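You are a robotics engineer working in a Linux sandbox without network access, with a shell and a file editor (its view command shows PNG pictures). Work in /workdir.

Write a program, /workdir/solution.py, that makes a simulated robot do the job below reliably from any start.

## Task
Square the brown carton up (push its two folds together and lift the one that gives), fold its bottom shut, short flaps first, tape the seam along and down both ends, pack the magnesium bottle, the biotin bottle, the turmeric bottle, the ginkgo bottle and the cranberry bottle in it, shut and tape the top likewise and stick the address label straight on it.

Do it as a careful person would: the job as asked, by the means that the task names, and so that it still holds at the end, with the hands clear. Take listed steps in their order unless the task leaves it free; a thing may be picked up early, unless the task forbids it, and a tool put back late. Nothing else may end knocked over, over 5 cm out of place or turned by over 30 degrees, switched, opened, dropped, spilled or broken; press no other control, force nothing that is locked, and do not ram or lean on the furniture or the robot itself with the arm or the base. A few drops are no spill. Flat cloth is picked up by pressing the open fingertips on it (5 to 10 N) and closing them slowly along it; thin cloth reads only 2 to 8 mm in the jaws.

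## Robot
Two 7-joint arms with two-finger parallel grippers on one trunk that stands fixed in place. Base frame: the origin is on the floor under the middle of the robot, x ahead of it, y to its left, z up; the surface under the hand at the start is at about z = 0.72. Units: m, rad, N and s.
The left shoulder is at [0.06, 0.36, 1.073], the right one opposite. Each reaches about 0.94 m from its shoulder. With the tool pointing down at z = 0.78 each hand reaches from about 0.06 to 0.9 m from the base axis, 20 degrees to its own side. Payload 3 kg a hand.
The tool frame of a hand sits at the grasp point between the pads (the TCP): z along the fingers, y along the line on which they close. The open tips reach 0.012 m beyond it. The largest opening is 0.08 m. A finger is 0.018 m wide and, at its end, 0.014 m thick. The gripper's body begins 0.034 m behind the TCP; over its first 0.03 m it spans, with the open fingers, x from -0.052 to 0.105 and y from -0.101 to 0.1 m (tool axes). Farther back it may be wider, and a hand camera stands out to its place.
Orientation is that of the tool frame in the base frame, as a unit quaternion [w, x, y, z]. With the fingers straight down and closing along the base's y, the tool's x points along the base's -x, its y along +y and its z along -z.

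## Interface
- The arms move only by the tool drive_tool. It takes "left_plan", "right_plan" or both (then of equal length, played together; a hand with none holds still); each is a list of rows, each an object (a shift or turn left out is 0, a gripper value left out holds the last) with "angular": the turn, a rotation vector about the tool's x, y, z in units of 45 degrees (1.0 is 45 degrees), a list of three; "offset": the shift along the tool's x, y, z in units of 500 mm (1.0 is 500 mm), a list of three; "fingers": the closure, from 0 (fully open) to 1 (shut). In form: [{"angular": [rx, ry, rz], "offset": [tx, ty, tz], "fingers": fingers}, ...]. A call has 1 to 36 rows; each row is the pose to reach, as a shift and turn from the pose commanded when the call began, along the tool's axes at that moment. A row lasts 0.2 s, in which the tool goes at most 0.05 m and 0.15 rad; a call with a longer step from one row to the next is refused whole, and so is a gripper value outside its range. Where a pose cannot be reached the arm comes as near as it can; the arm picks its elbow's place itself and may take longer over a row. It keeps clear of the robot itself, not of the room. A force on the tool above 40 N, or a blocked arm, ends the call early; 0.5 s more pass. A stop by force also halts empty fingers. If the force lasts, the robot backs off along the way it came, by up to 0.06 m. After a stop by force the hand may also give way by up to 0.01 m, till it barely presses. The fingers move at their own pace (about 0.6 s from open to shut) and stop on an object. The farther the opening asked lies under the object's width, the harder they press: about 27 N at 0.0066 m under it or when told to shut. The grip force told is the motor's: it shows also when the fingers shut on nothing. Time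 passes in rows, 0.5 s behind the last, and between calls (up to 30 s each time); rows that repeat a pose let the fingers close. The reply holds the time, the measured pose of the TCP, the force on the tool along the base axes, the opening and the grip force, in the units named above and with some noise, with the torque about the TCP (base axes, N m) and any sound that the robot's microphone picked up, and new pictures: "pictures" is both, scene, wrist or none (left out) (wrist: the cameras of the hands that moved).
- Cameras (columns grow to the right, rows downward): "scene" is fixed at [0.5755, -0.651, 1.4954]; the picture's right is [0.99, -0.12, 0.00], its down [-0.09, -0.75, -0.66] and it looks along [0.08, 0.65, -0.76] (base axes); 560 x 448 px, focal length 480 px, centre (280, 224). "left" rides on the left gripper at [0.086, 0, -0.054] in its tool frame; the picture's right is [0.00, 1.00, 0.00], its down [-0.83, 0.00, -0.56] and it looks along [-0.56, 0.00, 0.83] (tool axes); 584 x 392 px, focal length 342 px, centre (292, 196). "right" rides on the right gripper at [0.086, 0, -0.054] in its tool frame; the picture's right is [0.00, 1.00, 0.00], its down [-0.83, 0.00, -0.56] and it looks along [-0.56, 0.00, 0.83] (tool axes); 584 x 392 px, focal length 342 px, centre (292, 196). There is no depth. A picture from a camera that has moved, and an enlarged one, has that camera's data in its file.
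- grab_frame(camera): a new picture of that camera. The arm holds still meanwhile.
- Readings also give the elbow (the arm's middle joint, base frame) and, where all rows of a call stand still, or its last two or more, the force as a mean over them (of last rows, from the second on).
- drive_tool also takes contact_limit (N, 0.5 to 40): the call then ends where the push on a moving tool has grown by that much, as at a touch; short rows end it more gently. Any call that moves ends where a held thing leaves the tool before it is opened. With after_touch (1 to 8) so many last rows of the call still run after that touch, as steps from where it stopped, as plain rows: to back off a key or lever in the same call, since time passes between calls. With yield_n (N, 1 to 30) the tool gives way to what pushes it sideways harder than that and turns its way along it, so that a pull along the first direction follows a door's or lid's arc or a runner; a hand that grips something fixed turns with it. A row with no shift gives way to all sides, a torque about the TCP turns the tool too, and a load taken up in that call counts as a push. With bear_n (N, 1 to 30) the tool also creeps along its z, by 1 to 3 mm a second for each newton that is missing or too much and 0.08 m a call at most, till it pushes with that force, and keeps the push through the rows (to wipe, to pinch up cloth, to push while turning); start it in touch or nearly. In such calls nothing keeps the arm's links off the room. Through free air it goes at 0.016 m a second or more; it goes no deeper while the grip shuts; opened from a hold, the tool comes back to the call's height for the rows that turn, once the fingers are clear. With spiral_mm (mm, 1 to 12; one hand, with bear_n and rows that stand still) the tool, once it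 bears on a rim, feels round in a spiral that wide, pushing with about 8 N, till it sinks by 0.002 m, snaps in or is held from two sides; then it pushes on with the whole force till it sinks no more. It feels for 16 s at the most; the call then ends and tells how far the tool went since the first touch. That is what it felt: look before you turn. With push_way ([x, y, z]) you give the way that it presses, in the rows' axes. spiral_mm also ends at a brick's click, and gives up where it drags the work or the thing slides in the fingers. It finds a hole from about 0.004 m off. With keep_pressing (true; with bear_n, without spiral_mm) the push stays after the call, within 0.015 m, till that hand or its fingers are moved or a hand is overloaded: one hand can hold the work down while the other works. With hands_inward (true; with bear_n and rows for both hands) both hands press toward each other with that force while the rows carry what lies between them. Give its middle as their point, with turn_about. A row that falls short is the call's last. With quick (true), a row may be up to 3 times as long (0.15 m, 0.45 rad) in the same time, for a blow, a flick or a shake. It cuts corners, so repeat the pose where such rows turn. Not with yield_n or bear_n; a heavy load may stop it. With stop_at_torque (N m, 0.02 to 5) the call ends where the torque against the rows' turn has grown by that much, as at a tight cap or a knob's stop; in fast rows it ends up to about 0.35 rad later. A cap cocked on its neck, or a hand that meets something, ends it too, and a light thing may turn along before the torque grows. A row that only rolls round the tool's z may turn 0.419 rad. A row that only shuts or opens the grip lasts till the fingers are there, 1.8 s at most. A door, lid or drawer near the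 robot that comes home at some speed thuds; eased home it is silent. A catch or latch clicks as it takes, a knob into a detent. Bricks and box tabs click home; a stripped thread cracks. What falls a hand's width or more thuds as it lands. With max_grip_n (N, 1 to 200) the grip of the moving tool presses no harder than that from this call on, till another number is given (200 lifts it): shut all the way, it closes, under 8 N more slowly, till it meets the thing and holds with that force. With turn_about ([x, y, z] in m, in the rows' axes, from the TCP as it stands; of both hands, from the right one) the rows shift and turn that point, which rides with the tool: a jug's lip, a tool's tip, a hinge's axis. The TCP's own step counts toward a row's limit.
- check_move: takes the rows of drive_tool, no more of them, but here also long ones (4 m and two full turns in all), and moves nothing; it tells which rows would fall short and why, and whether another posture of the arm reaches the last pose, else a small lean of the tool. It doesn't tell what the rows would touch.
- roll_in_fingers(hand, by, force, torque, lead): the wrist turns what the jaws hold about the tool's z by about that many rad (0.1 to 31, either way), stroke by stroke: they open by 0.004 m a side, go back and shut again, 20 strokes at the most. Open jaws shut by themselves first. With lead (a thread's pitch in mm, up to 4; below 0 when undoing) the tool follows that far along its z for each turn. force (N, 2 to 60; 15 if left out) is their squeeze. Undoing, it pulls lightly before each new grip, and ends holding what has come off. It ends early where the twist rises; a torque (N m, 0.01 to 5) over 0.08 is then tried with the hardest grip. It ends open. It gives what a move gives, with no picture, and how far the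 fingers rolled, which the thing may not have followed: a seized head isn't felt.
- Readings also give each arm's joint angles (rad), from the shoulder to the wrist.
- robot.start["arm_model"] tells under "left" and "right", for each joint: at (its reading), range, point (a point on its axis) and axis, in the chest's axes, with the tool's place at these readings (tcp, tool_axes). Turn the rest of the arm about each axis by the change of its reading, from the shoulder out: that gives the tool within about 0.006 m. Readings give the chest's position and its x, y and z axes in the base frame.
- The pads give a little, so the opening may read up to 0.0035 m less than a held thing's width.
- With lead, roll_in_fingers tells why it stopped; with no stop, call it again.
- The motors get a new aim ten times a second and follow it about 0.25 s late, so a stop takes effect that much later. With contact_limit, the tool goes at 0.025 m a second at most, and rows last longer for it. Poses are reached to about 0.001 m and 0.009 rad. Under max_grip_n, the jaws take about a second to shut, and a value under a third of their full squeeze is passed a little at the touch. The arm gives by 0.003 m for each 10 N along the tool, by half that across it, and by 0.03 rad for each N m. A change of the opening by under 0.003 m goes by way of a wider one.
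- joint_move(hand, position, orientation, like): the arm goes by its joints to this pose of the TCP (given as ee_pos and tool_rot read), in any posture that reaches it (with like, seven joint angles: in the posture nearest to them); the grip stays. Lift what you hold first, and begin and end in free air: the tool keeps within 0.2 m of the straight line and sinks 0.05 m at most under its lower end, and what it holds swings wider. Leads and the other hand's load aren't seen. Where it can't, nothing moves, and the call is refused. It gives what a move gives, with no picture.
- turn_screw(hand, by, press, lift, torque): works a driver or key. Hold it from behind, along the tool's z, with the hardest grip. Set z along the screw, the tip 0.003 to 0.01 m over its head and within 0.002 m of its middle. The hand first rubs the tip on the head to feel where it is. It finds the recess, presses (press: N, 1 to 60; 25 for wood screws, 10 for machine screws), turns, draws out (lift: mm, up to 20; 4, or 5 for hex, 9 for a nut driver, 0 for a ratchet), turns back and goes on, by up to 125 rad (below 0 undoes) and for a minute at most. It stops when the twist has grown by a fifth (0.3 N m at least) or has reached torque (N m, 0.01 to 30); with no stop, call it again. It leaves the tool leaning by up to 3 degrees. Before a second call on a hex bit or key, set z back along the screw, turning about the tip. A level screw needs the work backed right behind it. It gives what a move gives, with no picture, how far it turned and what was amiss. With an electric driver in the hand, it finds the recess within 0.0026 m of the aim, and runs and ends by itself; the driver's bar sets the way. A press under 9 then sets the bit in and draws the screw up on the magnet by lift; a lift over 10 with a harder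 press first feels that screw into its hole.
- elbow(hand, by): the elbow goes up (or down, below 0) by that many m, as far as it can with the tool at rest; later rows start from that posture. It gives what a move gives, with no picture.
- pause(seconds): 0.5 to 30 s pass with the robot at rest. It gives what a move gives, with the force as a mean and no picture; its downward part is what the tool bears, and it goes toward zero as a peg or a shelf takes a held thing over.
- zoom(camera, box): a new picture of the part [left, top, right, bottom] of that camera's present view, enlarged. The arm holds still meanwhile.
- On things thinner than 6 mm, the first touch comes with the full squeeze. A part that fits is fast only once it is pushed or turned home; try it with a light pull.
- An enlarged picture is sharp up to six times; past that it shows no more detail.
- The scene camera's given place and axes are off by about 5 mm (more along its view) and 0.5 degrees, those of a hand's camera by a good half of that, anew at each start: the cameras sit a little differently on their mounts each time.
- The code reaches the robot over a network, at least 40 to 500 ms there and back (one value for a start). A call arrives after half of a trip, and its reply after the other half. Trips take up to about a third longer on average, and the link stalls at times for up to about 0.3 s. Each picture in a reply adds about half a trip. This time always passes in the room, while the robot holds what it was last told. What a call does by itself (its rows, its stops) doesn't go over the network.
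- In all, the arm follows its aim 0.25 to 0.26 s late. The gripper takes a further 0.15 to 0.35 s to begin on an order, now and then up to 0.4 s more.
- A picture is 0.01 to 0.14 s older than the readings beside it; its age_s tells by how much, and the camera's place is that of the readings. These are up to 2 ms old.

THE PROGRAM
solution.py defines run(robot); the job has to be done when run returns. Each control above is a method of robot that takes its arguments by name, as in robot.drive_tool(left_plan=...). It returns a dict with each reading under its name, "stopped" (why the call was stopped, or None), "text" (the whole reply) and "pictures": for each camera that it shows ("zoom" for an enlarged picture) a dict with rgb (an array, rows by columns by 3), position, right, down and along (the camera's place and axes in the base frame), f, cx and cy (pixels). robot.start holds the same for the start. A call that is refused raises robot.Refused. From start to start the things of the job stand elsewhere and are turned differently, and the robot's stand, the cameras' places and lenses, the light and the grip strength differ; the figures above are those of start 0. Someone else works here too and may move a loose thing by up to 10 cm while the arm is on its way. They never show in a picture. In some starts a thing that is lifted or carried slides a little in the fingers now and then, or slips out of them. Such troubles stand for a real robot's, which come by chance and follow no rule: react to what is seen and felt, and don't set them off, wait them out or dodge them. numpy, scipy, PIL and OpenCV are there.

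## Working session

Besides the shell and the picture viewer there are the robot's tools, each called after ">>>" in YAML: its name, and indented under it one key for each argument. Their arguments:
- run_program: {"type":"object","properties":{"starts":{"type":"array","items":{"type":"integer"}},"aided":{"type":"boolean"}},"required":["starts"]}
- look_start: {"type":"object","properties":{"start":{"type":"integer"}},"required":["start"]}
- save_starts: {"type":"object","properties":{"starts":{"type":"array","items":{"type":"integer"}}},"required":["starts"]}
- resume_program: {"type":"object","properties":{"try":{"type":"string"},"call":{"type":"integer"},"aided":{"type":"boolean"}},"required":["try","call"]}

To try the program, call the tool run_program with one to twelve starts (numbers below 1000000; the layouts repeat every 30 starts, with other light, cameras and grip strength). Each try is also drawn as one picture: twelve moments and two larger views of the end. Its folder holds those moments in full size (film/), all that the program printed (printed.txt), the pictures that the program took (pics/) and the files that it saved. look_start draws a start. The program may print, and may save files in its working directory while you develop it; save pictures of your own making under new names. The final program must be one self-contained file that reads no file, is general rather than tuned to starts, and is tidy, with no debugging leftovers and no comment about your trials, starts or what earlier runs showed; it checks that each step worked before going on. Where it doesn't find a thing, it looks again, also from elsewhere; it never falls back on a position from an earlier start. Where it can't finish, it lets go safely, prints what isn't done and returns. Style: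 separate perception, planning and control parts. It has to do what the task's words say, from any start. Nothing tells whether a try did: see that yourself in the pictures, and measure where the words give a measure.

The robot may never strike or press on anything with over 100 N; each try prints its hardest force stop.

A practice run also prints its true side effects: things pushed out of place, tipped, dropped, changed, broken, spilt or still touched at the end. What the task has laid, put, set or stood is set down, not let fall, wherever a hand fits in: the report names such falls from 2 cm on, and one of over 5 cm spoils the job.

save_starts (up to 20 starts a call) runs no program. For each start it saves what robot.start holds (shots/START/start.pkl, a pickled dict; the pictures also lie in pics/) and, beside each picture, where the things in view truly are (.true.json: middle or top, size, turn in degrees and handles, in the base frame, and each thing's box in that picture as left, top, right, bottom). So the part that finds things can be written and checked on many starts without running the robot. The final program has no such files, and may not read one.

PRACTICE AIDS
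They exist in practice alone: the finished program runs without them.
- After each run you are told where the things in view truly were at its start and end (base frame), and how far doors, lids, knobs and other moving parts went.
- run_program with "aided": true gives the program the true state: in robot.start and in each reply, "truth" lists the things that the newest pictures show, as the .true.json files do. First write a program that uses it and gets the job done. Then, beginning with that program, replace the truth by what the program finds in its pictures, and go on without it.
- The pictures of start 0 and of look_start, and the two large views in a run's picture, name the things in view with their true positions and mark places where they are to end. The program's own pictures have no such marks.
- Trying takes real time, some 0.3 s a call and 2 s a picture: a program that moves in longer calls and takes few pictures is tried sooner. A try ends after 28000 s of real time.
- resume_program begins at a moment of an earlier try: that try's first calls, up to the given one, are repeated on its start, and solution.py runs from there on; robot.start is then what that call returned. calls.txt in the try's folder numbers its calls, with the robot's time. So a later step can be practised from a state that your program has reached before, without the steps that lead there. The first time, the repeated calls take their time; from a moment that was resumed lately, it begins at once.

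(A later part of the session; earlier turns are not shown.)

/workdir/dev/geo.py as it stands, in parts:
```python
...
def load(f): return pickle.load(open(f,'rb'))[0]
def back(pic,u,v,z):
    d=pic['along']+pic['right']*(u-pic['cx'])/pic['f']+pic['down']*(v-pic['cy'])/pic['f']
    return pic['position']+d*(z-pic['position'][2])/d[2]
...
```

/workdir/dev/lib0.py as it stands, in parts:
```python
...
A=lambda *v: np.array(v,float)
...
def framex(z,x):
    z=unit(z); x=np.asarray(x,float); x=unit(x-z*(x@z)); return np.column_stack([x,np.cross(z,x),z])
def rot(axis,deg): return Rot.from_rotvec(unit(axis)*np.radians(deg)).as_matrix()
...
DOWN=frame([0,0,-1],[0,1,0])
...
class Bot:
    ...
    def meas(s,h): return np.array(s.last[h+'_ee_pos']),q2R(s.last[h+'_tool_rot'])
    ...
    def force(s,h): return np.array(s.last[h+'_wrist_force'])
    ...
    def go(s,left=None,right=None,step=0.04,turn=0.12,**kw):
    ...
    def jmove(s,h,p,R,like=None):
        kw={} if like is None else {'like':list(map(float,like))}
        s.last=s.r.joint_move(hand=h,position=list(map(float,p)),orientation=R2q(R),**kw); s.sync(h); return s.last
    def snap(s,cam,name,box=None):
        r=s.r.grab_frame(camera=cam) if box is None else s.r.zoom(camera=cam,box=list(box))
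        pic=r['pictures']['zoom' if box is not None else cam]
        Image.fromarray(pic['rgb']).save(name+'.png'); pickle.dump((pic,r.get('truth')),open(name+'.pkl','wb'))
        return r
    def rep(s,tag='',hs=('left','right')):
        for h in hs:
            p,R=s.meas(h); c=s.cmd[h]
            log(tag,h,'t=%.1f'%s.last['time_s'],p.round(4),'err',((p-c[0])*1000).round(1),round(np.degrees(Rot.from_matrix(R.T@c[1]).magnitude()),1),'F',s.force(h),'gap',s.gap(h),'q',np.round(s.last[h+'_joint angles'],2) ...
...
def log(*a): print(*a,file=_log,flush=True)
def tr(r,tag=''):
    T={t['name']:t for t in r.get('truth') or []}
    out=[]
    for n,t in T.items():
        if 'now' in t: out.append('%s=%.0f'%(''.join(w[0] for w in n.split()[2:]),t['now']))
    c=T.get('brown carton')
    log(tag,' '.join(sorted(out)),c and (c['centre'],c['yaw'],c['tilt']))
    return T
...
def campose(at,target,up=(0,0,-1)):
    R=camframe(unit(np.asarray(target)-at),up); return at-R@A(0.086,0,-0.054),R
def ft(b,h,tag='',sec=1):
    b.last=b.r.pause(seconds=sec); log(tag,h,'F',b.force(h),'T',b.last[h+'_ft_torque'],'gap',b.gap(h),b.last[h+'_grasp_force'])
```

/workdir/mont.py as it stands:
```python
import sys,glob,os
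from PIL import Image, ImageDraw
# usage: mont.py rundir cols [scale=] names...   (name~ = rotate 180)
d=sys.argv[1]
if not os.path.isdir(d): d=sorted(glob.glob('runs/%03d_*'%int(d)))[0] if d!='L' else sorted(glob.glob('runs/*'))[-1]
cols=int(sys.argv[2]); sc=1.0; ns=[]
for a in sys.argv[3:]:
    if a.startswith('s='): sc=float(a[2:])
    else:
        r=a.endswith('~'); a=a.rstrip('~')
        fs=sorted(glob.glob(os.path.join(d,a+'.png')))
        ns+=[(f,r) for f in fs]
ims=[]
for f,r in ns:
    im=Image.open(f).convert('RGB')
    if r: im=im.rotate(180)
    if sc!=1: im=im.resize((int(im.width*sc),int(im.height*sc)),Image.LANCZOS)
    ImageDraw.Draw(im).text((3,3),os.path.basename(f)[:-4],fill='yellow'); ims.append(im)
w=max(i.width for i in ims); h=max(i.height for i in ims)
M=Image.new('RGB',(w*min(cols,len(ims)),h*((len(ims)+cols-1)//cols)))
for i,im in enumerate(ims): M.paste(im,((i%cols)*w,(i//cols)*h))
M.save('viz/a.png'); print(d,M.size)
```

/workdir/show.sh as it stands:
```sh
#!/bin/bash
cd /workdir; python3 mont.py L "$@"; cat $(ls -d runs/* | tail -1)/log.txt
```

View /workdir/viz/a.png

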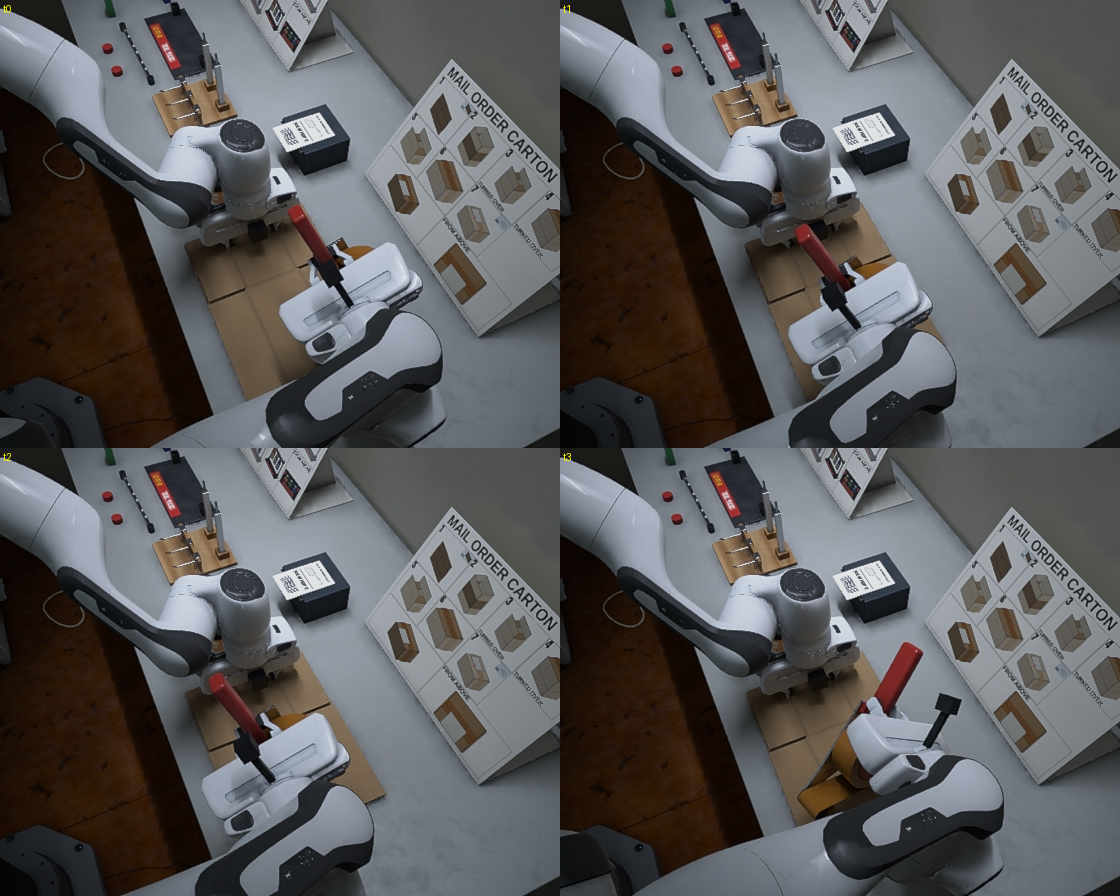

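```bash
cd /workdir; cat > dev/e1.py <<'E'
def run(robot):
    b=Bot(robot)
    rt=A(-0.194,-0.034,0.003)
    def gunR(phi): return rot(Y,-phi)@framex(Y,Z)
    def pose(c,phi): R=gunR(phi); return c-R@rt,R
    y=-0.1
    b.go(left=campose(A(0.70,0.15,0.90),A(0.72,y,0.76))) if 0 else None
    b.jmove('left',*campose(A(0.72,0.16,0.95),A(0.72,y,0.76)))
    b.jmove('right',*pose(A(0.76,y,0.80),20)); b.rep('j'); ft(b,'right','free')
    b.go(right=pose(A(0.76,y,0.76),20))
    b.snap('left','t0',[192,130,392,264])
    b.go(right=pose(A(0.76,y,0.72),20),contact_limit=4,step=0.005); ft(b,'right','touch')
    p,R=b.cmd['right']; c=p+R@rt; log('roller',c)
    b.go(right=pose(c-A(0,0,0.004),20)); ft(b,'right','press')
    T=tr(b.snap('left','t1',[192,130,392,264])); log(T.get('red tape gun'))
    for d in (0.01,0.03,0.06):
        b.go(right=pose(c-A(d,0,0.004),20),step=0.01); ft(b,'right','roll%.2f'%d)
    T=tr(b.snap('left','t2',[192,130,392,264]))
    b.go(right=pose(c-A(0.08,0,-0.02),20),step=0.01); ft(b,'right','lift')
    b.snap('left','t3')
E
cat dev/lib0.py dev/e1.py > solution.py
```

```text
(no output)
```

>>> resume_program:
  try: "runs/010_start18"
  call: 7
  aided: true

```text
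start 18: the program ran to its end; ended at 42 s after 20 calls; force stops 0; side effects: order gun is still touched; picture: runs/012_start18/film.png
truly, at the start (base frame, m): brown carton middle [0.735, -0.06, 0.722], turned -90.0 degrees; magnesium bottle middle [0.625, 0.125, 0.764], turned -80.0 degrees; brown carton inside top [0.685, -0.06, 0.798], turned -90.0 degrees; biotin bottle middle [0.655, 0.21, 0.758], turned -105.0 degrees; turmeric bottle middle [0.715, 0.125, 0.763], turned -65.0 degrees; ginkgo bottle middle [0.755, 0.21, 0.761], turned -90.0 degrees; cranberry bottle middle [0.805, 0.125, 0.762], turned -98.0 degrees; address label middle [0.93, 0.165, 0.795], turned -90.0 degrees; brown carton back bottom flap middle [0.641, -0.21, 0.731], turned to 0.0 degrees (shut 90.0, open 0.0); brown carton front bottom flap middle [0.641, -0.06, 0.722], turned to 0.0 degrees (shut 90.0, open 0.0); brown carton left bottom flap middle [0.645, -0.03, 0.728], turned to 0.0 degrees (shut 90.0, open 0.0); brown carton back wall middle [0.735, -0.21, 0.731], turned to 178.0 degrees (shut 90.0, open 0.0); brown carton right wall middle [0.735, -0.24, 0.724], turned to 2.0 degrees (shut 90.0, open 0.0); brown carton left wall middle [0.735, -0.03, 0.728], turned to 2.0 degrees (shut 90.0, open 0.0); display hook middle [0.721, 0.363, 0.755], turned -90.0 degrees; stand post middle [0.815, 0.375, 0.809], turned -90.0 degrees
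truly, at the end (base frame, m): magnesium bottle middle [0.622, 0.136, 0.764], turned -84.0 degrees; brown carton inside top [0.656, 0.009, 0.798], turned -83.0 degrees; biotin bottle middle [0.655, 0.21, 0.758], turned -105.0 degrees; turmeric bottle middle [0.712, 0.158, 0.763], turned -71.0 degrees; ginkgo bottle middle [0.755, 0.21, 0.761], turned -90.0 degrees; cranberry bottle middle [0.801, 0.153, 0.762], turned -92.0 degrees; address label middle [0.93, 0.165, 0.795], turned -90.0 degrees; red tape gun middle [0.678, -0.118, 0.905], turned -52.0 degrees; brown carton left wall middle [0.702, 0.045, 0.728], turned to 2.0 degrees (shut 90.0, open 0.0); brown carton left top flap middle [0.791, 0.055, 0.728], turned to 0.1 degrees (shut 90.0, open 0.0); brown carton back bottom flap middle [0.63, -0.145, 0.731], turned to 0.0 degrees (shut 90.0, open 0.0); brown carton front top flap middle [0.799, 0.026, 0.722], turned to 0.0 degrees (shut 90.0, open 0.0); brown carton back wall middle [0.723, -0.134, 0.731], turned to 178.0 degrees (shut 90.0, open 0.0); brown carton left bottom flap middle [0.613, 0.034, 0.728], turned to 0.0 degrees (shut 90.0, open 0.0); brown carton front bottom flap middle [0.612, 0.004, 0.722], turned to 0.1 degrees (shut 90.0, open 0.0); brown carton back top flap middle [0.816, -0.123, 0.731], turned to 0.0 degrees (shut 90.0, open 0.0)
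truly, parts that move: brown carton back bottom flap turns from 90 (shut) to 0 (open) degrees: 0 at the start, 0 to 0 on the way, 0 at the end; brown carton front bottom flap turns from 90 (shut) to 0 (open) degrees: 0 at the start, 0 to 0.1 on the way, 0.1 at the end; brown carton left bottom flap turns from 90 (shut) to 0 (open) degrees: 0 at the start, 0 to 0 on the way, 0 at the end; brown carton back wall turns from 90 (shut) to 0 (open) degrees: 178 at the start, 178 to 178 on the way, 178 at the end; brown carton right wall turns from 90 (shut) to 0 (open) degrees: 2 at the start, 2 to 2 on the way, 2 at the end; brown carton left wall turns from 90 (shut) to 0 (open) degrees: 2 at the start, 2 to 2 on the way, 2 at the end; brown carton right top flap turns from 90 (shut) to 0 (open) degrees: -0 at the start, -0 to -0 on the way, -0 at the end; brown carton back top flap turns from 90 (shut) to 0 (open) degrees: 0 at the start, 0 to 0 on the way, 0 at the end
```

```bash
cd /workdir; ./show.sh 2 't*~'
```

```text
runs/012_start18 (1168, 784)
j left t=18.1 [0.7201 0.0608 0.9278] err [-0.1  0.1  0. ] 0.2 F [-0.9  0.4 -0.5] gap 0.0798 q [-0.34  0.88  0.91  1.56 -0.44  0.87 -0.98]
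j right t=18.1 [ 0.7259 -0.1033  0.9935] err [0. 0. 0.] 0.0 F [-0.2  0.8 -3.7] gap 0.0219 q [-0.59  0.97  0.92  1.64  1.05  1.06  0.55]
free right F [-0.2 -0.5 -4.5] T [0.1, 0.18, 0.02] gap 0.0219 44.4
TEXT ["stopped in row 8 (right hand): the force on the tool changed by as much as was asked; the commanded pose now lies on the row's lin"]
touch right F [ 0.3 -0.3 -3.2] T [-0.02, 0.12, 0.0] gap 0.0219 45.1
roller [ 0.76045355 -0.10177935  0.72791714]
press right F [-0.3  0.1  5.5] T [-0.53, -0.08, 0.0] gap 0.0219 44.9
 bbf=0 btf=0 bw=178 ftf=0 ltf=0 lw=2 rw=2 ([0.705, 0.015, 0.725], -83.0, 2)
{'name': 'red tape gun', 'centre': [0.758, -0.119, 0.885], 'size': [0.307, 0.125, 0.058], 'yaw': -52.0, 'tilt': 67, 'foot_top_z': [0.721, 1.049], 'handles': [[0.711, -0.08, 0.958]]}
roll0.01 right F [ 1.1 -0.4  4.9] T [-0.49, -0.24, 0.06] gap 0.0219 45.1
roll0.03 right F [1.2 0.1 4.2] T [-0.49, -0.26, 0.03] gap 0.0219 45.2
roll0.06 right F [ 0.9 -1.3  5. ] T [-0.51, -0.24, 0.05] gap 0.0219 44.4
 bbf=0 bw=178 ftf=0 lbf=0 ltf=0 lw=2 rw=2 ([0.705, 0.015, 0.725], -83.0, 2)
lift right F [ 0.3 -0.8 -3.9] T [0.14, 0.16, 0.02] gap 0.0219 44.5
```

View /workdir/viz/a.png

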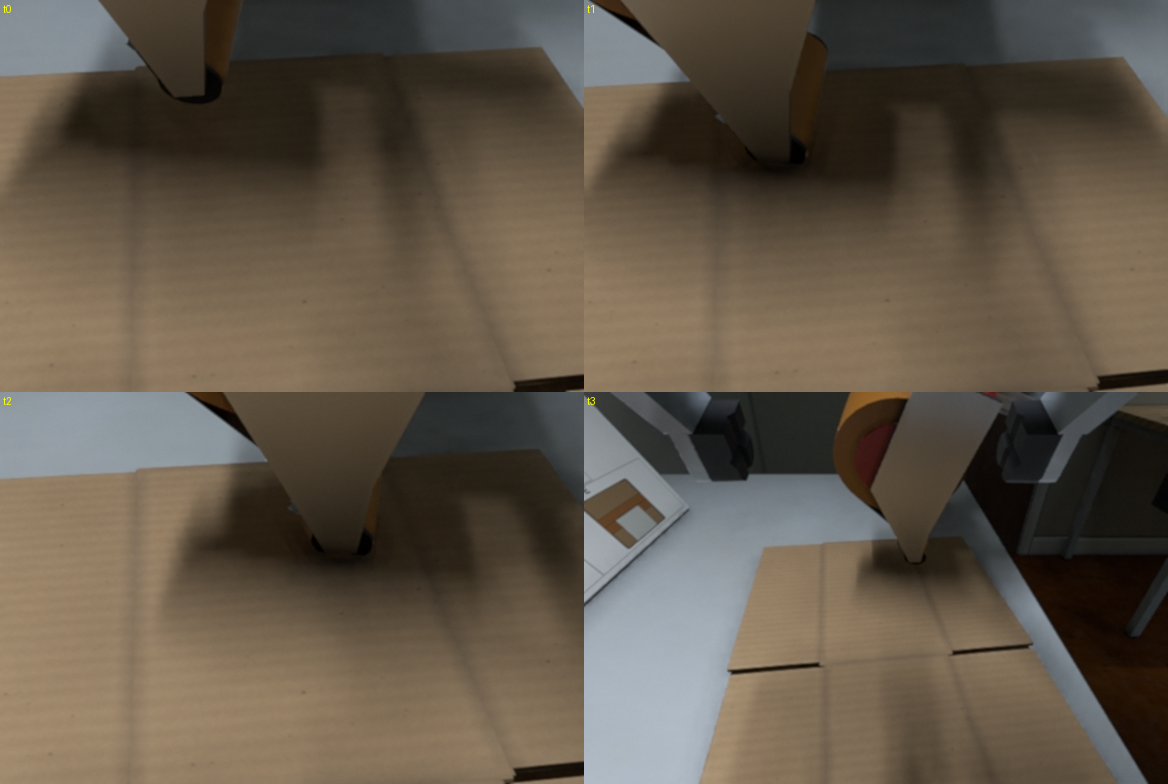

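```bash
cd /workdir; cat > dev/e1.py <<'E'
def run(robot):
    b=Bot(robot)
    rt=A(-0.194,-0.034,0.003)
    def gunR(phi): return rot(Y,-phi)@framex(Y,Z)
    def pose(c,phi): R=gunR(phi); return c-R@rt,R
    y=-0.2
    b.go(right=(A(0.6,-0.3,1.08),))
    b.go(right=pose(A(0.76,y,0.88),20))
    b.jmove('left',*campose(A(0.72,0.10,0.90),A(0.72,y,0.76)))
    b.go(right=pose(A(0.76,y,0.76),20)); b.rep('j'); ft(b,'right','free')
    T=tr(b.snap('left','t0',[192,130,392,264])); log(T.get('red tape gun'))
    b.go(right=pose(A(0.76,y,0.72),20),contact_limit=4,step=0.005); ft(b,'right','touch')
    p,R=b.cmd['right']; c=p+R@rt; log('roller',c)
    b.go(right=pose(c-A(0,0,0.004),20)); ft(b,'right','press')
    T=tr(b.snap('left','t1',[192,130,392,264])); log(T.get('red tape gun'))
    for d in (0.01,0.03,0.06):
        b.go(right=pose(c-A(d,0,0.004),20),step=0.01); ft(b,'right','roll%.2f'%d)
    T=tr(b.snap('left','t2',[192,130,392,264]))
    b.go(right=pose(c-A(0.08,0,-0.02),20),step=0.01); ft(b,'right','lift')
    b.snap('left','t3')
E
cat dev/lib0.py dev/e1.py > solution.py
```

```text
(no output)
```

>>> resume_program:
  try: "runs/010_start18"
  call: 7
  aided: true

```text
start 18: the program ran to its end; ended at 46 s after 21 calls; force stops 0; side effects: order gun is still touched; picture: runs/013_start18/film.png
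truly, at the start (base frame, m): brown carton middle [0.735, -0.06, 0.722], turned -90.0 degrees; magnesium bottle middle [0.625, 0.125, 0.764], turned -80.0 degrees; brown carton inside top [0.685, -0.06, 0.798], turned -90.0 degrees; biotin bottle middle [0.655, 0.21, 0.758], turned -105.0 degrees; turmeric bottle middle [0.715, 0.125, 0.763], turned -65.0 degrees; ginkgo bottle middle [0.755, 0.21, 0.761], turned -90.0 degrees; cranberry bottle middle [0.805, 0.125, 0.762], turned -98.0 degrees; address label middle [0.93, 0.165, 0.795], turned -90.0 degrees; brown carton back bottom flap middle [0.641, -0.21, 0.731], turned to 0.0 degrees (shut 90.0, open 0.0); brown carton front bottom flap middle [0.641, -0.06, 0.722], turned to 0.0 degrees (shut 90.0, open 0.0); brown carton left bottom flap middle [0.645, -0.03, 0.728], turned to 0.0 degrees (shut 90.0, open 0.0); brown carton back wall middle [0.735, -0.21, 0.731], turned to 178.0 degrees (shut 90.0, open 0.0); brown carton right wall middle [0.735, -0.24, 0.724], turned to 2.0 degrees (shut 90.0, open 0.0); brown carton left wall middle [0.735, -0.03, 0.728], turned to 2.0 degrees (shut 90.0, open 0.0); display hook middle [0.721, 0.363, 0.755], turned -90.0 degrees; stand post middle [0.815, 0.375, 0.809], turned -90.0 degrees
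truly, at the end (base frame, m): magnesium bottle middle [0.625, 0.125, 0.764], turned -80.0 degrees; brown carton inside top [0.685, -0.06, 0.798], turned -90.0 degrees; biotin bottle middle [0.655, 0.21, 0.758], turned -105.0 degrees; turmeric bottle middle [0.715, 0.125, 0.763], turned -65.0 degrees; cranberry bottle middle [0.805, 0.125, 0.762], turned -98.0 degrees; address label middle [0.93, 0.165, 0.795], turned -90.0 degrees; red tape gun middle [0.676, -0.198, 0.913], turned 0.0 degrees; brown carton left wall middle [0.735, -0.03, 0.728], turned to 2.0 degrees (shut 90.0, open 0.0); brown carton left bottom flap middle [0.645, -0.03, 0.728], turned to 0.0 degrees (shut 90.0, open 0.0); brown carton left top flap middle [0.825, -0.03, 0.728], turned to 0.0 degrees (shut 90.0, open 0.0); brown carton front bottom flap middle [0.641, -0.06, 0.722], turned to 0.0 degrees (shut 90.0, open 0.0); brown carton front top flap middle [0.829, -0.06, 0.722], turned to 0.0 degrees (shut 90.0, open 0.0); brown carton back bottom flap middle [0.641, -0.21, 0.731], turned to 0.0 degrees (shut 90.0, open 0.0); brown carton back wall middle [0.735, -0.21, 0.731], turned to 178.0 degrees (shut 90.0, open 0.0); brown carton back top flap middle [0.829, -0.21, 0.731], turned to 0.0 degrees (shut 90.0, open 0.0); label feeder middle [0.956, 0.165, 0.757], turned -90.0 degrees
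truly, parts that move: brown carton back bottom flap turns from 90 (shut) to 0 (open) degrees: 0 at the start, 0 to 0 on the way, 0 at the end; brown carton front bottom flap turns from 90 (shut) to 0 (open) degrees: 0 at the start, 0 to 0 on the way, 0 at the end; brown carton left bottom flap turns from 90 (shut) to 0 (open) degrees: 0 at the start, 0 to 0 on the way, 0 at the end; brown carton back wall turns from 90 (shut) to 0 (open) degrees: 178 at the start, 178 to 178 on the way, 178 at the end; brown carton right wall turns from 90 (shut) to 0 (open) degrees: 2 at the start, 2 to 2 on the way, 2 at the end; brown carton left wall turns from 90 (shut) to 0 (open) degrees: 2 at the start, 2 to 2 on the way, 2 at the end; brown carton right top flap turns from 90 (shut) to 0 (open) degrees: -0 at the start, -0 to -0 on the way, -0 at the end; brown carton back top flap turns from 90 (shut) to 0 (open) degrees: 0 at the start, 0 to 0 on the way, 0 at the end
```

```bash
cd /workdir; ./show.sh 2 't*~'
```

```text
runs/013_start18 (1168, 784)
j left t=23.1 [ 0.7201 -0.0017  0.898 ] err [0.  0.4 0.4] 0.2 F [-0.4 -0.8 -0.1] gap 0.0798 q [-0.17  0.92  0.77  1.52 -0.12  0.68 -1.18]
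j right t=23.1 [ 0.7242 -0.2009  0.9527] err [-1.4  2.1 -1.2] 0.1 F [-0.7  0.  -3.1] gap 0.0219 q [-0.17  0.79  0.12  1.6   1.45  1.57  0.41]
free right F [-1.   0.  -4.5] T [-0.04, 0.17, 0.0] gap 0.0219 45.1
 bw=178 fbf=0 ftf=0 lbf=0 ltf=0 lw=2 rw=2 ([0.735, -0.06, 0.722], -90.0, 0)
{'name': 'red tape gun', 'centre': [0.756, -0.198, 0.915], 'size': [0.307, 0.125, 0.058], 'yaw': 0.0, 'tilt': 90, 'foot_top_z': [0.75, 1.081], 'handles': [[0.708, -0.198, 0.997]]}
TEXT ["stopped in row 7 (right hand): the force on the tool changed by as much as was asked; the commanded pose now lies on the row's lin"]
touch right F [ 0.4  0.  -2.7] T [0.02, 0.11, -0.01] gap 0.0219 45.1
roller [ 0.75941785 -0.19809947  0.73719148]
press right F [-1.3 -0.4  5.7] T [0.0, 0.0, 0.0] gap 0.0219 45.0
 bw=178 fbf=-0 ftf=0 lbf=0 ltf=0 lw=2 rw=2 ([0.735, -0.06, 0.725], -90.0, 2)
{'name': 'red tape gun', 'centre': [0.757, -0.198, 0.894], 'size': [0.307, 0.125, 0.058], 'yaw': 1.0, 'tilt': 90, 'foot_top_z': [0.728, 1.06], 'handles': [[0.709, -0.198, 0.975]]}
roll0.01 right F [0.8 0.  7.1] T [0.12, -0.35, -0.07] gap 0.0219 44.6
roll0.03 right F [ 1.3 -0.3  6.7] T [0.16, -0.37, 0.0] gap 0.0219 45.2
roll0.06 right F [1.2 0.3 5.8] T [0.04, -0.36, 0.01] gap 0.0219 44.9
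 bbf=0 bw=178 fbf=-0 ftf=0 lbf=0 ltf=0 lw=2 ([0.735, -0.06, 0.725], -90.0, 2)
lift right F [ 0.2  0.3 -4.1] T [-0.04, 0.16, 0.01] gap 0.0219 44.7
```

View /workdir/viz/a.png

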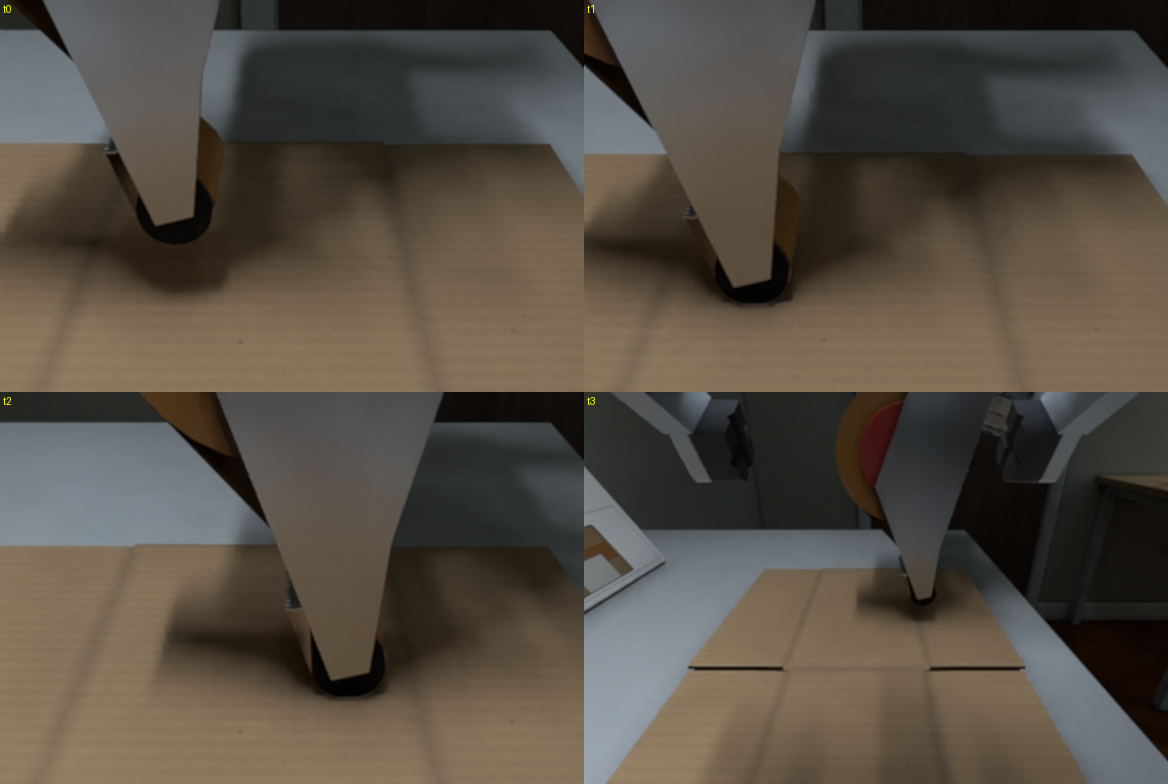

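```bash
cd /workdir; python3 - <<'E'
import sys; sys.path.insert(0,'/workdir/dev')
from geo import *
d=pickle.load(open('shots/13/start.pkl','rb')); p=d['pictures']['right']
g=p['rgb'].astype(float).sum(2)
print([(v,int(g[v,300])) for v in range(46,60)])
print(back(p,300,56,0.72),back(p,300,50,0.72), back(p,20,56,0.72),back(p,130,330,0.72))
E
cat > dev/e1.py <<'E'
def run(robot):
    b=Bot(robot)
    RR=rot(X,15)@rot(Z,-90)@DOWN
    RL=rot(X,-15)@rot(Z,90)@DOWN
    x=0.637
    b.go(left=(A(x,0.022,0.90),RL,0.0),right=(A(x,-0.375,0.90),RR,0.0))
    b.go(left=(A(x,0.022,0.75),RL,0.0),right=(A(x,-0.375,0.75),RR,0.0))
    b.go(left=(A(x,0.022,0.736),RL,0.0),right=(A(x,-0.375,0.736),RR,0.0),step=0.005)
    b.go(right=(A(x,-0.34,0.736),),contact_limit=5,step=0.005); b.rep('push')
    p0=b.cmd['right'][0]+A(0,0.003,0)
    def at(a): 
        a=np.radians(a); a0=np.radians(2); return p0+0.15*A(0,np.cos(a0)-np.cos(a),np.sin(a)-np.sin(a0))
    b.go(right=[(at(a),) for a in np.linspace(2,45,18)[1:]]); ft(b,'right','45')
    tr(b.snap('scene','s1'))
    b.go(right=[(at(a),) for a in np.linspace(45,15,10)[1:]]+[(at(15)+A(0,-0.02,0),)])
    b.go(left=(A(x,0.03,0.92),))
    b.go(left=(A(0.42,0.0,0.92),DOWN,0.04))
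    RP=framex(X,Y)
    b.go(left=(A(0.42,-0.12,0.85),RP)); b.rep('pre')
    b.go(left=(A(0.46,-0.14,0.722),RP)); b.rep('pre')
    tr(b.snap('left','s2'))
    tr(b.snap('scene','s3'))
E
cat dev/lib0.py dev/e1.py > solution.py
```

```text
[(46, 38), (47, 35), (48, 40), (49, 43), (50, 85), (51, 135), (52, 138), (53, 133), (54, 126), (55, 151), (56, 236), (57, 306), (58, 347), (59, 354)]
[ 0.54529771 -0.23907273  0.72      ] [ 0.53953832 -0.23914163  0.72      ] [ 0.54493539 -0.52583657  0.72      ] [ 1.00808484 -0.53736765  0.72      ]
```

>>> resume_program:
  try: "runs/008_start18"
  call: 5
  aided: true

```text
start 18: the program ran to its end; ended at 38 s after 14 calls; force stops 1, the hardest at 44 N; side effects: none; picture: runs/014_start18/film.png
truly, at the start (base frame, m): brown carton middle [0.735, -0.06, 0.722], turned -90.0 degrees; magnesium bottle middle [0.625, 0.125, 0.764], turned -80.0 degrees; brown carton inside top [0.685, -0.06, 0.798], turned -90.0 degrees; biotin bottle middle [0.655, 0.21, 0.758], turned -105.0 degrees; turmeric bottle middle [0.715, 0.125, 0.763], turned -65.0 degrees; ginkgo bottle middle [0.755, 0.21, 0.761], turned -90.0 degrees; cranberry bottle middle [0.805, 0.125, 0.762], turned -98.0 degrees; address label middle [0.93, 0.165, 0.795], turned -90.0 degrees; brown carton back bottom flap middle [0.641, -0.21, 0.731], turned to 0.0 degrees (shut 90.0, open 0.0); brown carton front bottom flap middle [0.641, -0.06, 0.722], turned to 0.0 degrees (shut 90.0, open 0.0); brown carton left bottom flap middle [0.645, -0.03, 0.728], turned to 0.0 degrees (shut 90.0, open 0.0); brown carton back wall middle [0.735, -0.21, 0.731], turned to 178.0 degrees (shut 90.0, open 0.0); brown carton right wall middle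 [0.735, -0.24, 0.724], turned to 2.0 degrees (shut 90.0, open 0.0); brown carton left wall middle [0.735, -0.03, 0.728], turned to 2.0 degrees (shut 90.0, open 0.0); display hook middle [0.721, 0.363, 0.755], turned -90.0 degrees; stand post middle [0.815, 0.375, 0.809], turned -90.0 degrees
truly, at the end (base frame, m): brown carton middle [0.644, -0.077, 0.722], turned -91.0 degrees; magnesium bottle middle [0.626, 0.134, 0.764], turned -77.0 degrees; brown carton inside top [0.594, -0.076, 0.798], turned -91.0 degrees; biotin bottle middle [0.655, 0.21, 0.758], turned -105.0 degrees; turmeric bottle middle [0.715, 0.125, 0.763], turned -65.0 degrees; ginkgo bottle middle [0.755, 0.21, 0.761], turned -90.0 degrees; cranberry bottle middle [0.805, 0.125, 0.762], turned -98.0 degrees; address label middle [0.93, 0.165, 0.795], turned -90.0 degrees; brown carton front bottom flap middle [0.55, -0.075, 0.722], turned to 0.1 degrees (shut 90.0, open 0.0); brown carton back bottom flap middle [0.548, -0.225, 0.731], turned to 0.4 degrees (shut 90.0, open 0.0); brown carton right wall middle [0.641, -0.257, 0.724], turned to 2.0 degrees (shut 90.0, open 0.0); brown carton left bottom flap middle [0.554, -0.045, 0.728], turned to 0.2 degrees (shut 90.0, open 0.0); brown carton right bottom flap middle [0.552, -0.256, 0.724], turned to 0.0 degrees (shut 90.0, open 0.0); brown carton back wall middle [0.642, -0.226, 0.731], turned to 178.0 degrees (shut 90.0, open 0.0); brown carton right top flap middle [0.731, -0.258, 0.724], turned to 0.1 degrees (shut 90.0, open 0.0); brown carton back top flap middle [0.736, -0.228, 0.731], turned to 0.3 degrees (shut 90.0, open 0.0)
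truly, parts that move: brown carton back bottom flap turns from 90 (shut) to 0 (open) degrees: 0 at the start, 0 to 0.4 on the way, 0.4 at the end; brown carton front bottom flap turns from 90 (shut) to 0 (open) degrees: 0 at the start, 0 to 0.1 on the way, 0.1 at the end; brown carton left bottom flap turns from 90 (shut) to 0 (open) degrees: 0 at the start, 0 to 0.2 on the way, 0.2 at the end; brown carton back wall turns from 90 (shut) to 0 (open) degrees: 178 at the start, 178 to 178 on the way, 178 at the end; brown carton right wall turns from 90 (shut) to 0 (open) degrees: 2 at the start, 2 to 2.1 on the way, 2 at the end; brown carton left wall turns from 90 (shut) to 0 (open) degrees: 2 at the start, 2 to 2.1 on the way, 2 at the end; brown carton back top flap turns from 90 (shut) to 0 (open) degrees: 0 at the start, 0 to 0.4 on the way, 0.3 at the end; brown carton front top flap turns from 90 (shut) to 0 (open) degrees: 0 at the start, 0 to 0.2 on the way, 0.2 at the end
```

```bash
cd /workdir; ./show.sh 3 's*'
```

```text
runs/014_start18 (1752, 448)
TEXT ["stopped in row 5 (right hand): the force on the tool changed by as much as was asked; the commanded pose now lies on the row's lin"]
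push left t=17.5 [0.6383 0.0254 0.736 ] err [1.3 3.4 0. ] 0.1 F [-0.8  0.7  1.2] gap 0.0 q [0.37 0.86 0.14 1.76 0.3  0.44 1.76]
push right t=17.5 [ 0.6369 -0.3577  0.7359] err [0. 0. 0.] 0.0 F [-0.3 -0.3  0.3] gap 0.0 q [ 0.02  0.7  -0.04  2.01  0.62  0.51  1.01]
SHORT right [  2.1 -17.2   6. ]
45 right F [  0.2 -27.8   8.5] T [-0.14, 0.04, -0.04] gap 0.0 34.7
 bbf=0 btf=0 bw=178 fbf=0 ftf=0 lbf=0 ltf=0 lw=2 ([0.642, -0.075, 0.753], -92.0, 17)
TEXT ['stopped in row 2 (right hand): the force on the tool passed its limit at 44 N (the readings are from after the stop); the commande']
SHORT left [ 3.9 17.5 -3.3]
pre left t=35.1 [ 0.4213 -0.1212  0.8529] err [ 1.3 -1.2  2.9] 0.2 F [0.4 0.7 0.2] gap 0.04 q [ 1.15  0.69  0.09  2.1  -1.92  1.5   1.22]
pre right t=35.1 [ 0.6382 -0.3255  0.835 ] err [-0.3 -1.3  0.9] 0.1 F [0.3 0.4 0.2] gap 0.0002 q [ 0.13  0.46 -0.11  2.1   0.52  0.61  1.2 ]
pre left t=36.9 [ 0.4623 -0.1433  0.7252] err [ 2.3 -3.3  3.2] 0.3 F [-0.1  0.6  0.6] gap 0.04 q [ 1.13  1.08  0.05  1.74 -1.98  1.49  1.27]
pre right t=36.9 [ 0.6383 -0.3255  0.835 ] err [-0.2 -1.3  0.9] 0.1 F [0.2 0.4 0.3] gap 0.0002 q [ 0.13  0.46 -0.11  2.1   0.52  0.61  1.2 ]
 bbf=0 btf=0 bw=178 fbf=0 lbf=0 lw=2 rbf=0 rtf=0 rw=2 ([0.644, -0.077, 0.722], -91.0, 0)
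 bbf=0 btf=0 bw=178 fbf=0 lbf=0 rbf=0 rtf=0 rw=2 ([0.644, -0.077, 0.722], -91.0, 0)
```

View /workdir/viz/a.png

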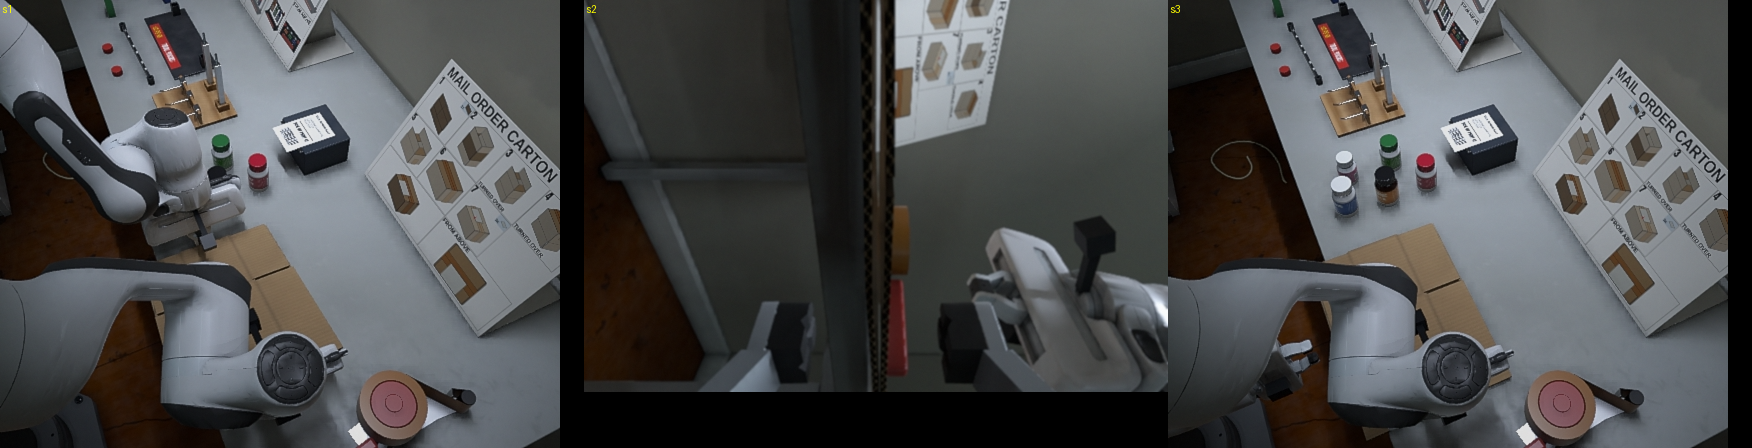

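```bash
cd /workdir; cat > dev/e1.py <<'E'
def run(robot):
    b=Bot(robot)
    x=0.637
    def tcp(edge,R): return edge-R@A(0.009,0,0.012)
    def settle(tg):
        for k in range(2):
            e={h:tg[h]-b.meas(h)[0] for h in tg}
            b.go(**{h:(b.cmd[h][0]+e[h],) for h in tg})
    yl,yr=0.006,-0.356
    first=True
    for tl,tr_,hl,hr,lift in [(15,15,0.004,0.009,0),(15,15,0.004,0.009,0.01),(15,15,0.006,0.009,0),(15,15,0.002,0.009,0.0),(15,15,0.004,0.007,0),(15,15,0.004,0.011,0),(15,15,0.004,0.003,0),(5,5,0.003,0.003,0)]:
        RR=rot(X,tr_)@rot(Z,-90)@DOWN
        RL=rot(X,-tl)@rot(Z,90)@DOWN
        pl=tcp(A(x,yl+0.003,0.72+hl),RL); pr=tcp(A(x,yr-0.005,0.72+hr),RR)
        if first:
            b.go(left=(pl+0.15*Z,RL,0.0),right=(pr+0.15*Z,RR,0.0)); b.go(left=(pl+0.02*Z,RL,0.0),right=(pr+0.02*Z,RR,0.0)); first=False
        b.go(left=(pl,RL),right=(pr,RR),step=0.01); settle({'left':pl,'right':pr})
        cl,cr=b.cmd['left'][0],b.cmd['right'][0]
        log('trial',tl,tr_,hl,hr,lift); out=[]; d0=None
        for k in range(3,16):
            b.go(left=(cl-Y*0.001*k,),right=(cr+Y*0.001*k+Z*lift*np.clip((k-6)/3,0,1),))
            d=b.meas('left')[0][1]-b.meas('right')[0][1]; F=(b.force('left')[1]-b.force('right')[1])/2
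            out.append('%.1f/%.0f'%(d*1000,F))
            if d0 is None and F>2.5: d0=d
            if d0 and d<d0-0.003 or F>19: break
        log('  ',' '.join(out),'z',b.meas('left')[0][2]-pl[2],b.meas('right')[0][2]-pr[2])
        tr(b.snap('left','s'))
        b.go(left=(cl,),right=(cr,),step=0.005)
E
cat dev/lib0.py dev/e1.py > solution.py
```

```text
(no output)
```

>>> resume_program:
  try: "runs/008_start18"
  call: 5
  aided: true

```text
start 18: the program ran to its end; ended at 115 s after 103 calls; force stops 3, the hardest at 40 N; side effects: none; picture: runs/015_start18/film.png
truly, at the start (base frame, m): brown carton middle [0.735, -0.06, 0.722], turned -90.0 degrees; magnesium bottle middle [0.625, 0.125, 0.764], turned -80.0 degrees; brown carton inside top [0.685, -0.06, 0.798], turned -90.0 degrees; biotin bottle middle [0.655, 0.21, 0.758], turned -105.0 degrees; turmeric bottle middle [0.715, 0.125, 0.763], turned -65.0 degrees; ginkgo bottle middle [0.755, 0.21, 0.761], turned -90.0 degrees; cranberry bottle middle [0.805, 0.125, 0.762], turned -98.0 degrees; address label middle [0.93, 0.165, 0.795], turned -90.0 degrees; brown carton back bottom flap middle [0.641, -0.21, 0.731], turned to 0.0 degrees (shut 90.0, open 0.0); brown carton front bottom flap middle [0.641, -0.06, 0.722], turned to 0.0 degrees (shut 90.0, open 0.0); brown carton left bottom flap middle [0.645, -0.03, 0.728], turned to 0.0 degrees (shut 90.0, open 0.0); brown carton back wall middle [0.735, -0.21, 0.731], turned to 178.0 degrees (shut 90.0, open 0.0); brown carton right wall middle [0.735, -0.24, 0.724], turned to 2.0 degrees (shut 90.0, open 0.0); brown carton left wall middle [0.735, -0.03, 0.728], turned to 2.0 degrees (shut 90.0, open 0.0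); display hook middle [0.721, 0.363, 0.755], turned -90.0 degrees; stand post middle [0.815, 0.375, 0.809], turned -90.0 degrees
truly, at the end (base frame, m): brown carton inside top [0.587, -0.101, 0.798], turned -90.0 degrees; turmeric bottle middle [0.715, 0.125, 0.763], turned -65.0 degrees; ginkgo bottle middle [0.755, 0.21, 0.761], turned -90.0 degrees; cranberry bottle middle [0.805, 0.125, 0.762], turned -98.0 degrees; address label middle [0.93, 0.165, 0.795], turned -90.0 degrees; brown carton left wall middle [0.637, -0.071, 0.728], turned to 2.0 degrees (shut 90.0, open 0.0); brown carton back wall middle [0.636, -0.251, 0.731], turned to 178.0 degrees (shut 90.0, open 0.0); brown carton left bottom flap middle [0.547, -0.071, 0.728], turned to 0.0 degrees (shut 90.0, open 0.0); brown carton left top flap middle [0.727, -0.072, 0.728], turned to 0.0 degrees (shut 90.0, open 0.0); brown carton back top flap middle [0.73, -0.252, 0.731], turned to 0.0 degrees (shut 90.0, open 0.0); brown carton front bottom flap middle [0.543, -0.101, 0.722], turned to 0.1 degrees (shut 90.0, open 0.0); brown carton back bottom flap middle [0.542, -0.251, 0.731], turned to 0.0 degrees (shut 90.0, open 0.0); brown carton front top flap middle [0.731, -0.102, 0.722], turned to 0.0 degrees (shut 90.0, open 0.0); red tape gun middle [0.779, -0.428, 0.749], turned 10.0 degrees; label feeder middle [0.956, 0.165, 0.757], turned -90.0 degrees; display hook middle [0.721, 0.363, 0.755], turned -90.0 degrees
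truly, parts that move: brown carton back bottom flap turns from 90 (shut) to 0 (open) degrees: 0 at the start, 0 to 0 on the way, 0 at the end; brown carton front bottom flap turns from 90 (shut) to 0 (open) degrees: 0 at the start, 0 to 0.1 on the way, 0.1 at the end; brown carton left bottom flap turns from 90 (shut) to 0 (open) degrees: 0 at the start, 0 to 0 on the way, 0 at the end; brown carton back wall turns from 90 (shut) to 0 (open) degrees: 178 at the start, 177.7 to 178 on the way, 178 at the end; brown carton right wall turns from 90 (shut) to 0 (open) degrees: 2 at the start, 2 to 2.3 on the way, 2 at the end; brown carton left wall turns from 90 (shut) to 0 (open) degrees: 2 at the start, 2 to 2.3 on the way, 2 at the end; brown carton back top flap turns from 90 (shut) to 0 (open) degrees: 0 at the start, 0 to 0 on the way, 0 at the end; brown carton front top flap turns from 90 (shut) to 0 (open) degrees: 0 at the start, 0 to 0 on the way, 0 at the end
```

```bash
cd /workdir; ./show.sh 3 's*'
```

```text
runs/015_start18 (584, 392)
trial 15 15 0.004 0.009 0
   388.7/2 385.4/3 383.1/3 382.6/4 382.7/6 382.6/9 382.5/9 382.3/10 z 0.000838261490453851 0.001538261490453885
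 bbf=0 btf=0 bw=178 fbf=0 ftf=0 lbf=0 ltf=0 lw=2 rw=2 None
trial 15 15 0.004 0.009 0.01
   390.7/2 388.7/2 385.7/3 383.8/2 382.6/4 z 0.001138261490453929 0.002738261490453864
 bbf=0 btf=0 bw=178 fbf=0 ftf=0 lbf=0 ltf=0 lw=2 rw=2 None
trial 15 15 0.006 0.009 0
   387.8/0 386.5/1 383.6/-0 383.3/-0 382.8/3 382.7/5 382.4/7 382.6/8 382.5/10 382.4/12 382.2/14 381.7/16 381.6/18 z -0.0010617385095461618 0.000638261490453873
 bbf=0 btf=0 bw=178 fbf=0 ftf=0 lbf=0 ltf=0 lw=2 rw=2 None
TEXT ['stopped in row 1 (left hand): the force on the tool passed its limit at 40 N (the readings are from after the stop); the commanded']
trial 15 15 0.002 0.009 0.0
   389.3/1 387.4/2 385.8/4 384.4/5 384.1/5 382.7/5 z 0.002838261490453853 3.8261490453828095e-05
 bbf=0 btf=0 bw=178 fbf=0 ftf=0 lbf=0 ltf=0 lw=2 rw=2 None
trial 15 15 0.004 0.007 0
   390.0/0 389.0/2 387.7/2 386.8/3 384.5/1 383.1/2 z 0.000838261490453851 -6.173850954616089e-05
 bbf=0 btf=0 bw=178 fbf=0 ftf=0 lbf=0 ltf=0 lw=2 rw=2 None
trial 15 15 0.004 0.011 0
TEXT ['stopped in row 1 (left hand): the force on the tool passed its limit at 40 N (the readings are from after the stop); the commanded']
   390.1/1 389.2/2 388.3/2 386.5/3 385.1/0 384.5/2 382.9/3 z 0.000838261490453851 -0.0007617385095460838
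 bbf=0 btf=0 bw=178 fbf=0 ftf=0 lbf=0 ltf=0 lw=2 rw=2 None
TEXT ['stopped in row 1 (right hand): the force on the tool passed its limit at 40 N (the readings are from after the stop); the commande']
trial 15 15 0.004 0.003 0
   392.4/5 389.9/4 386.5/3 z 0.000838261490453851 0.001838261490453852
 bbf=0 btf=0 bw=178 fbf=0 ftf=0 lbf=0 ltf=0 lw=2 rw=2 None
trial 5 5 0.003 0.003 0
   384.8/-0 383.5/-1 380.9/-0 379.2/2 379.1/3 379.0/7 379.1/7 379.0/9 378.8/10 378.7/12 378.7/14 378.6/16 378.5/18 z -6.99346923720423e-05 0.00013006530762793567
 bbf=0 btf=0 bw=178 fbf=0 ftf=0 lbf=0 ltf=0 lw=2 rw=2 None
```

```bash
cd /workdir; cat > dev/e1.py <<'E'
def run(robot):
    b=Bot(robot)
    x=0.637
    def tcp(edge,R): return edge-R@A(0.009,0,0.012)
    def settle(tg):
        for k in range(2):
            e={h:(tg[h]-b.meas(h)[0])*0.7 for h in tg}
            b.go(**{h:(b.cmd[h][0]+e[h],) for h in tg})
    yl,yr=0.006,-0.356
    first=True
    for tl,tr_,hl,hr,lift in [(5,5,0.004,0.009,0),(5,5,0.004,0.007,0),(5,5,0.004,0.011,0),(5,5,0.004,0.009,0.01)]:
        RR=rot(X,tr_)@rot(Z,-90)@DOWN
        RL=rot(X,-tl)@rot(Z,90)@DOWN
        pl=tcp(A(x,yl+0.003,0.72+hl),RL); pr=tcp(A(x,yr-0.005,0.72+hr),RR)
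        if first:
            b.go(left=(pl+0.15*Z,RL,0.0),right=(pr+0.15*Z,RR,0.0)); b.go(left=(pl+0.02*Z,RL,0.0),right=(pr+0.02*Z,RR,0.0)); first=False
        b.go(left=(pl,RL),right=(pr,RR),step=0.005); settle({'left':pl,'right':pr})
        cl,cr=b.cmd['left'][0],b.cmd['right'][0]
        log('trial',tl,tr_,hl,hr,lift); out=[]; d0=None
        for k in range(6,34,2):
            b.go(left=(cl-Y*0.001*k,),right=(cr+Y*0.001*k+Z*lift*np.clip((k-6)/6,0,1),))
            d=b.meas('left')[0][1]-b.meas('right')[0][1]; F=(b.force('left')[1]-b.force('right')[1])/2
            out.append('%.1f/%.0f/%.1f,%.1f'%(d*1000,F,1000*(b.meas('left')[0][2]-pl[2]),1000*(b.meas('right')[0][2]-pr[2])))
            if d0 is None and F>5: d0=d
            if d0 and d<d0-0.005 or F>33: break
        log('  ',' '.join(out))
        tr(b.snap('left','s'))
        b.go(left=(cl,),right=(cr,),step=0.005)
        tr(b.snap('left','s'))
E
cat dev/lib0.py dev/e1.py > solution.py
```

```text
(no output)
```

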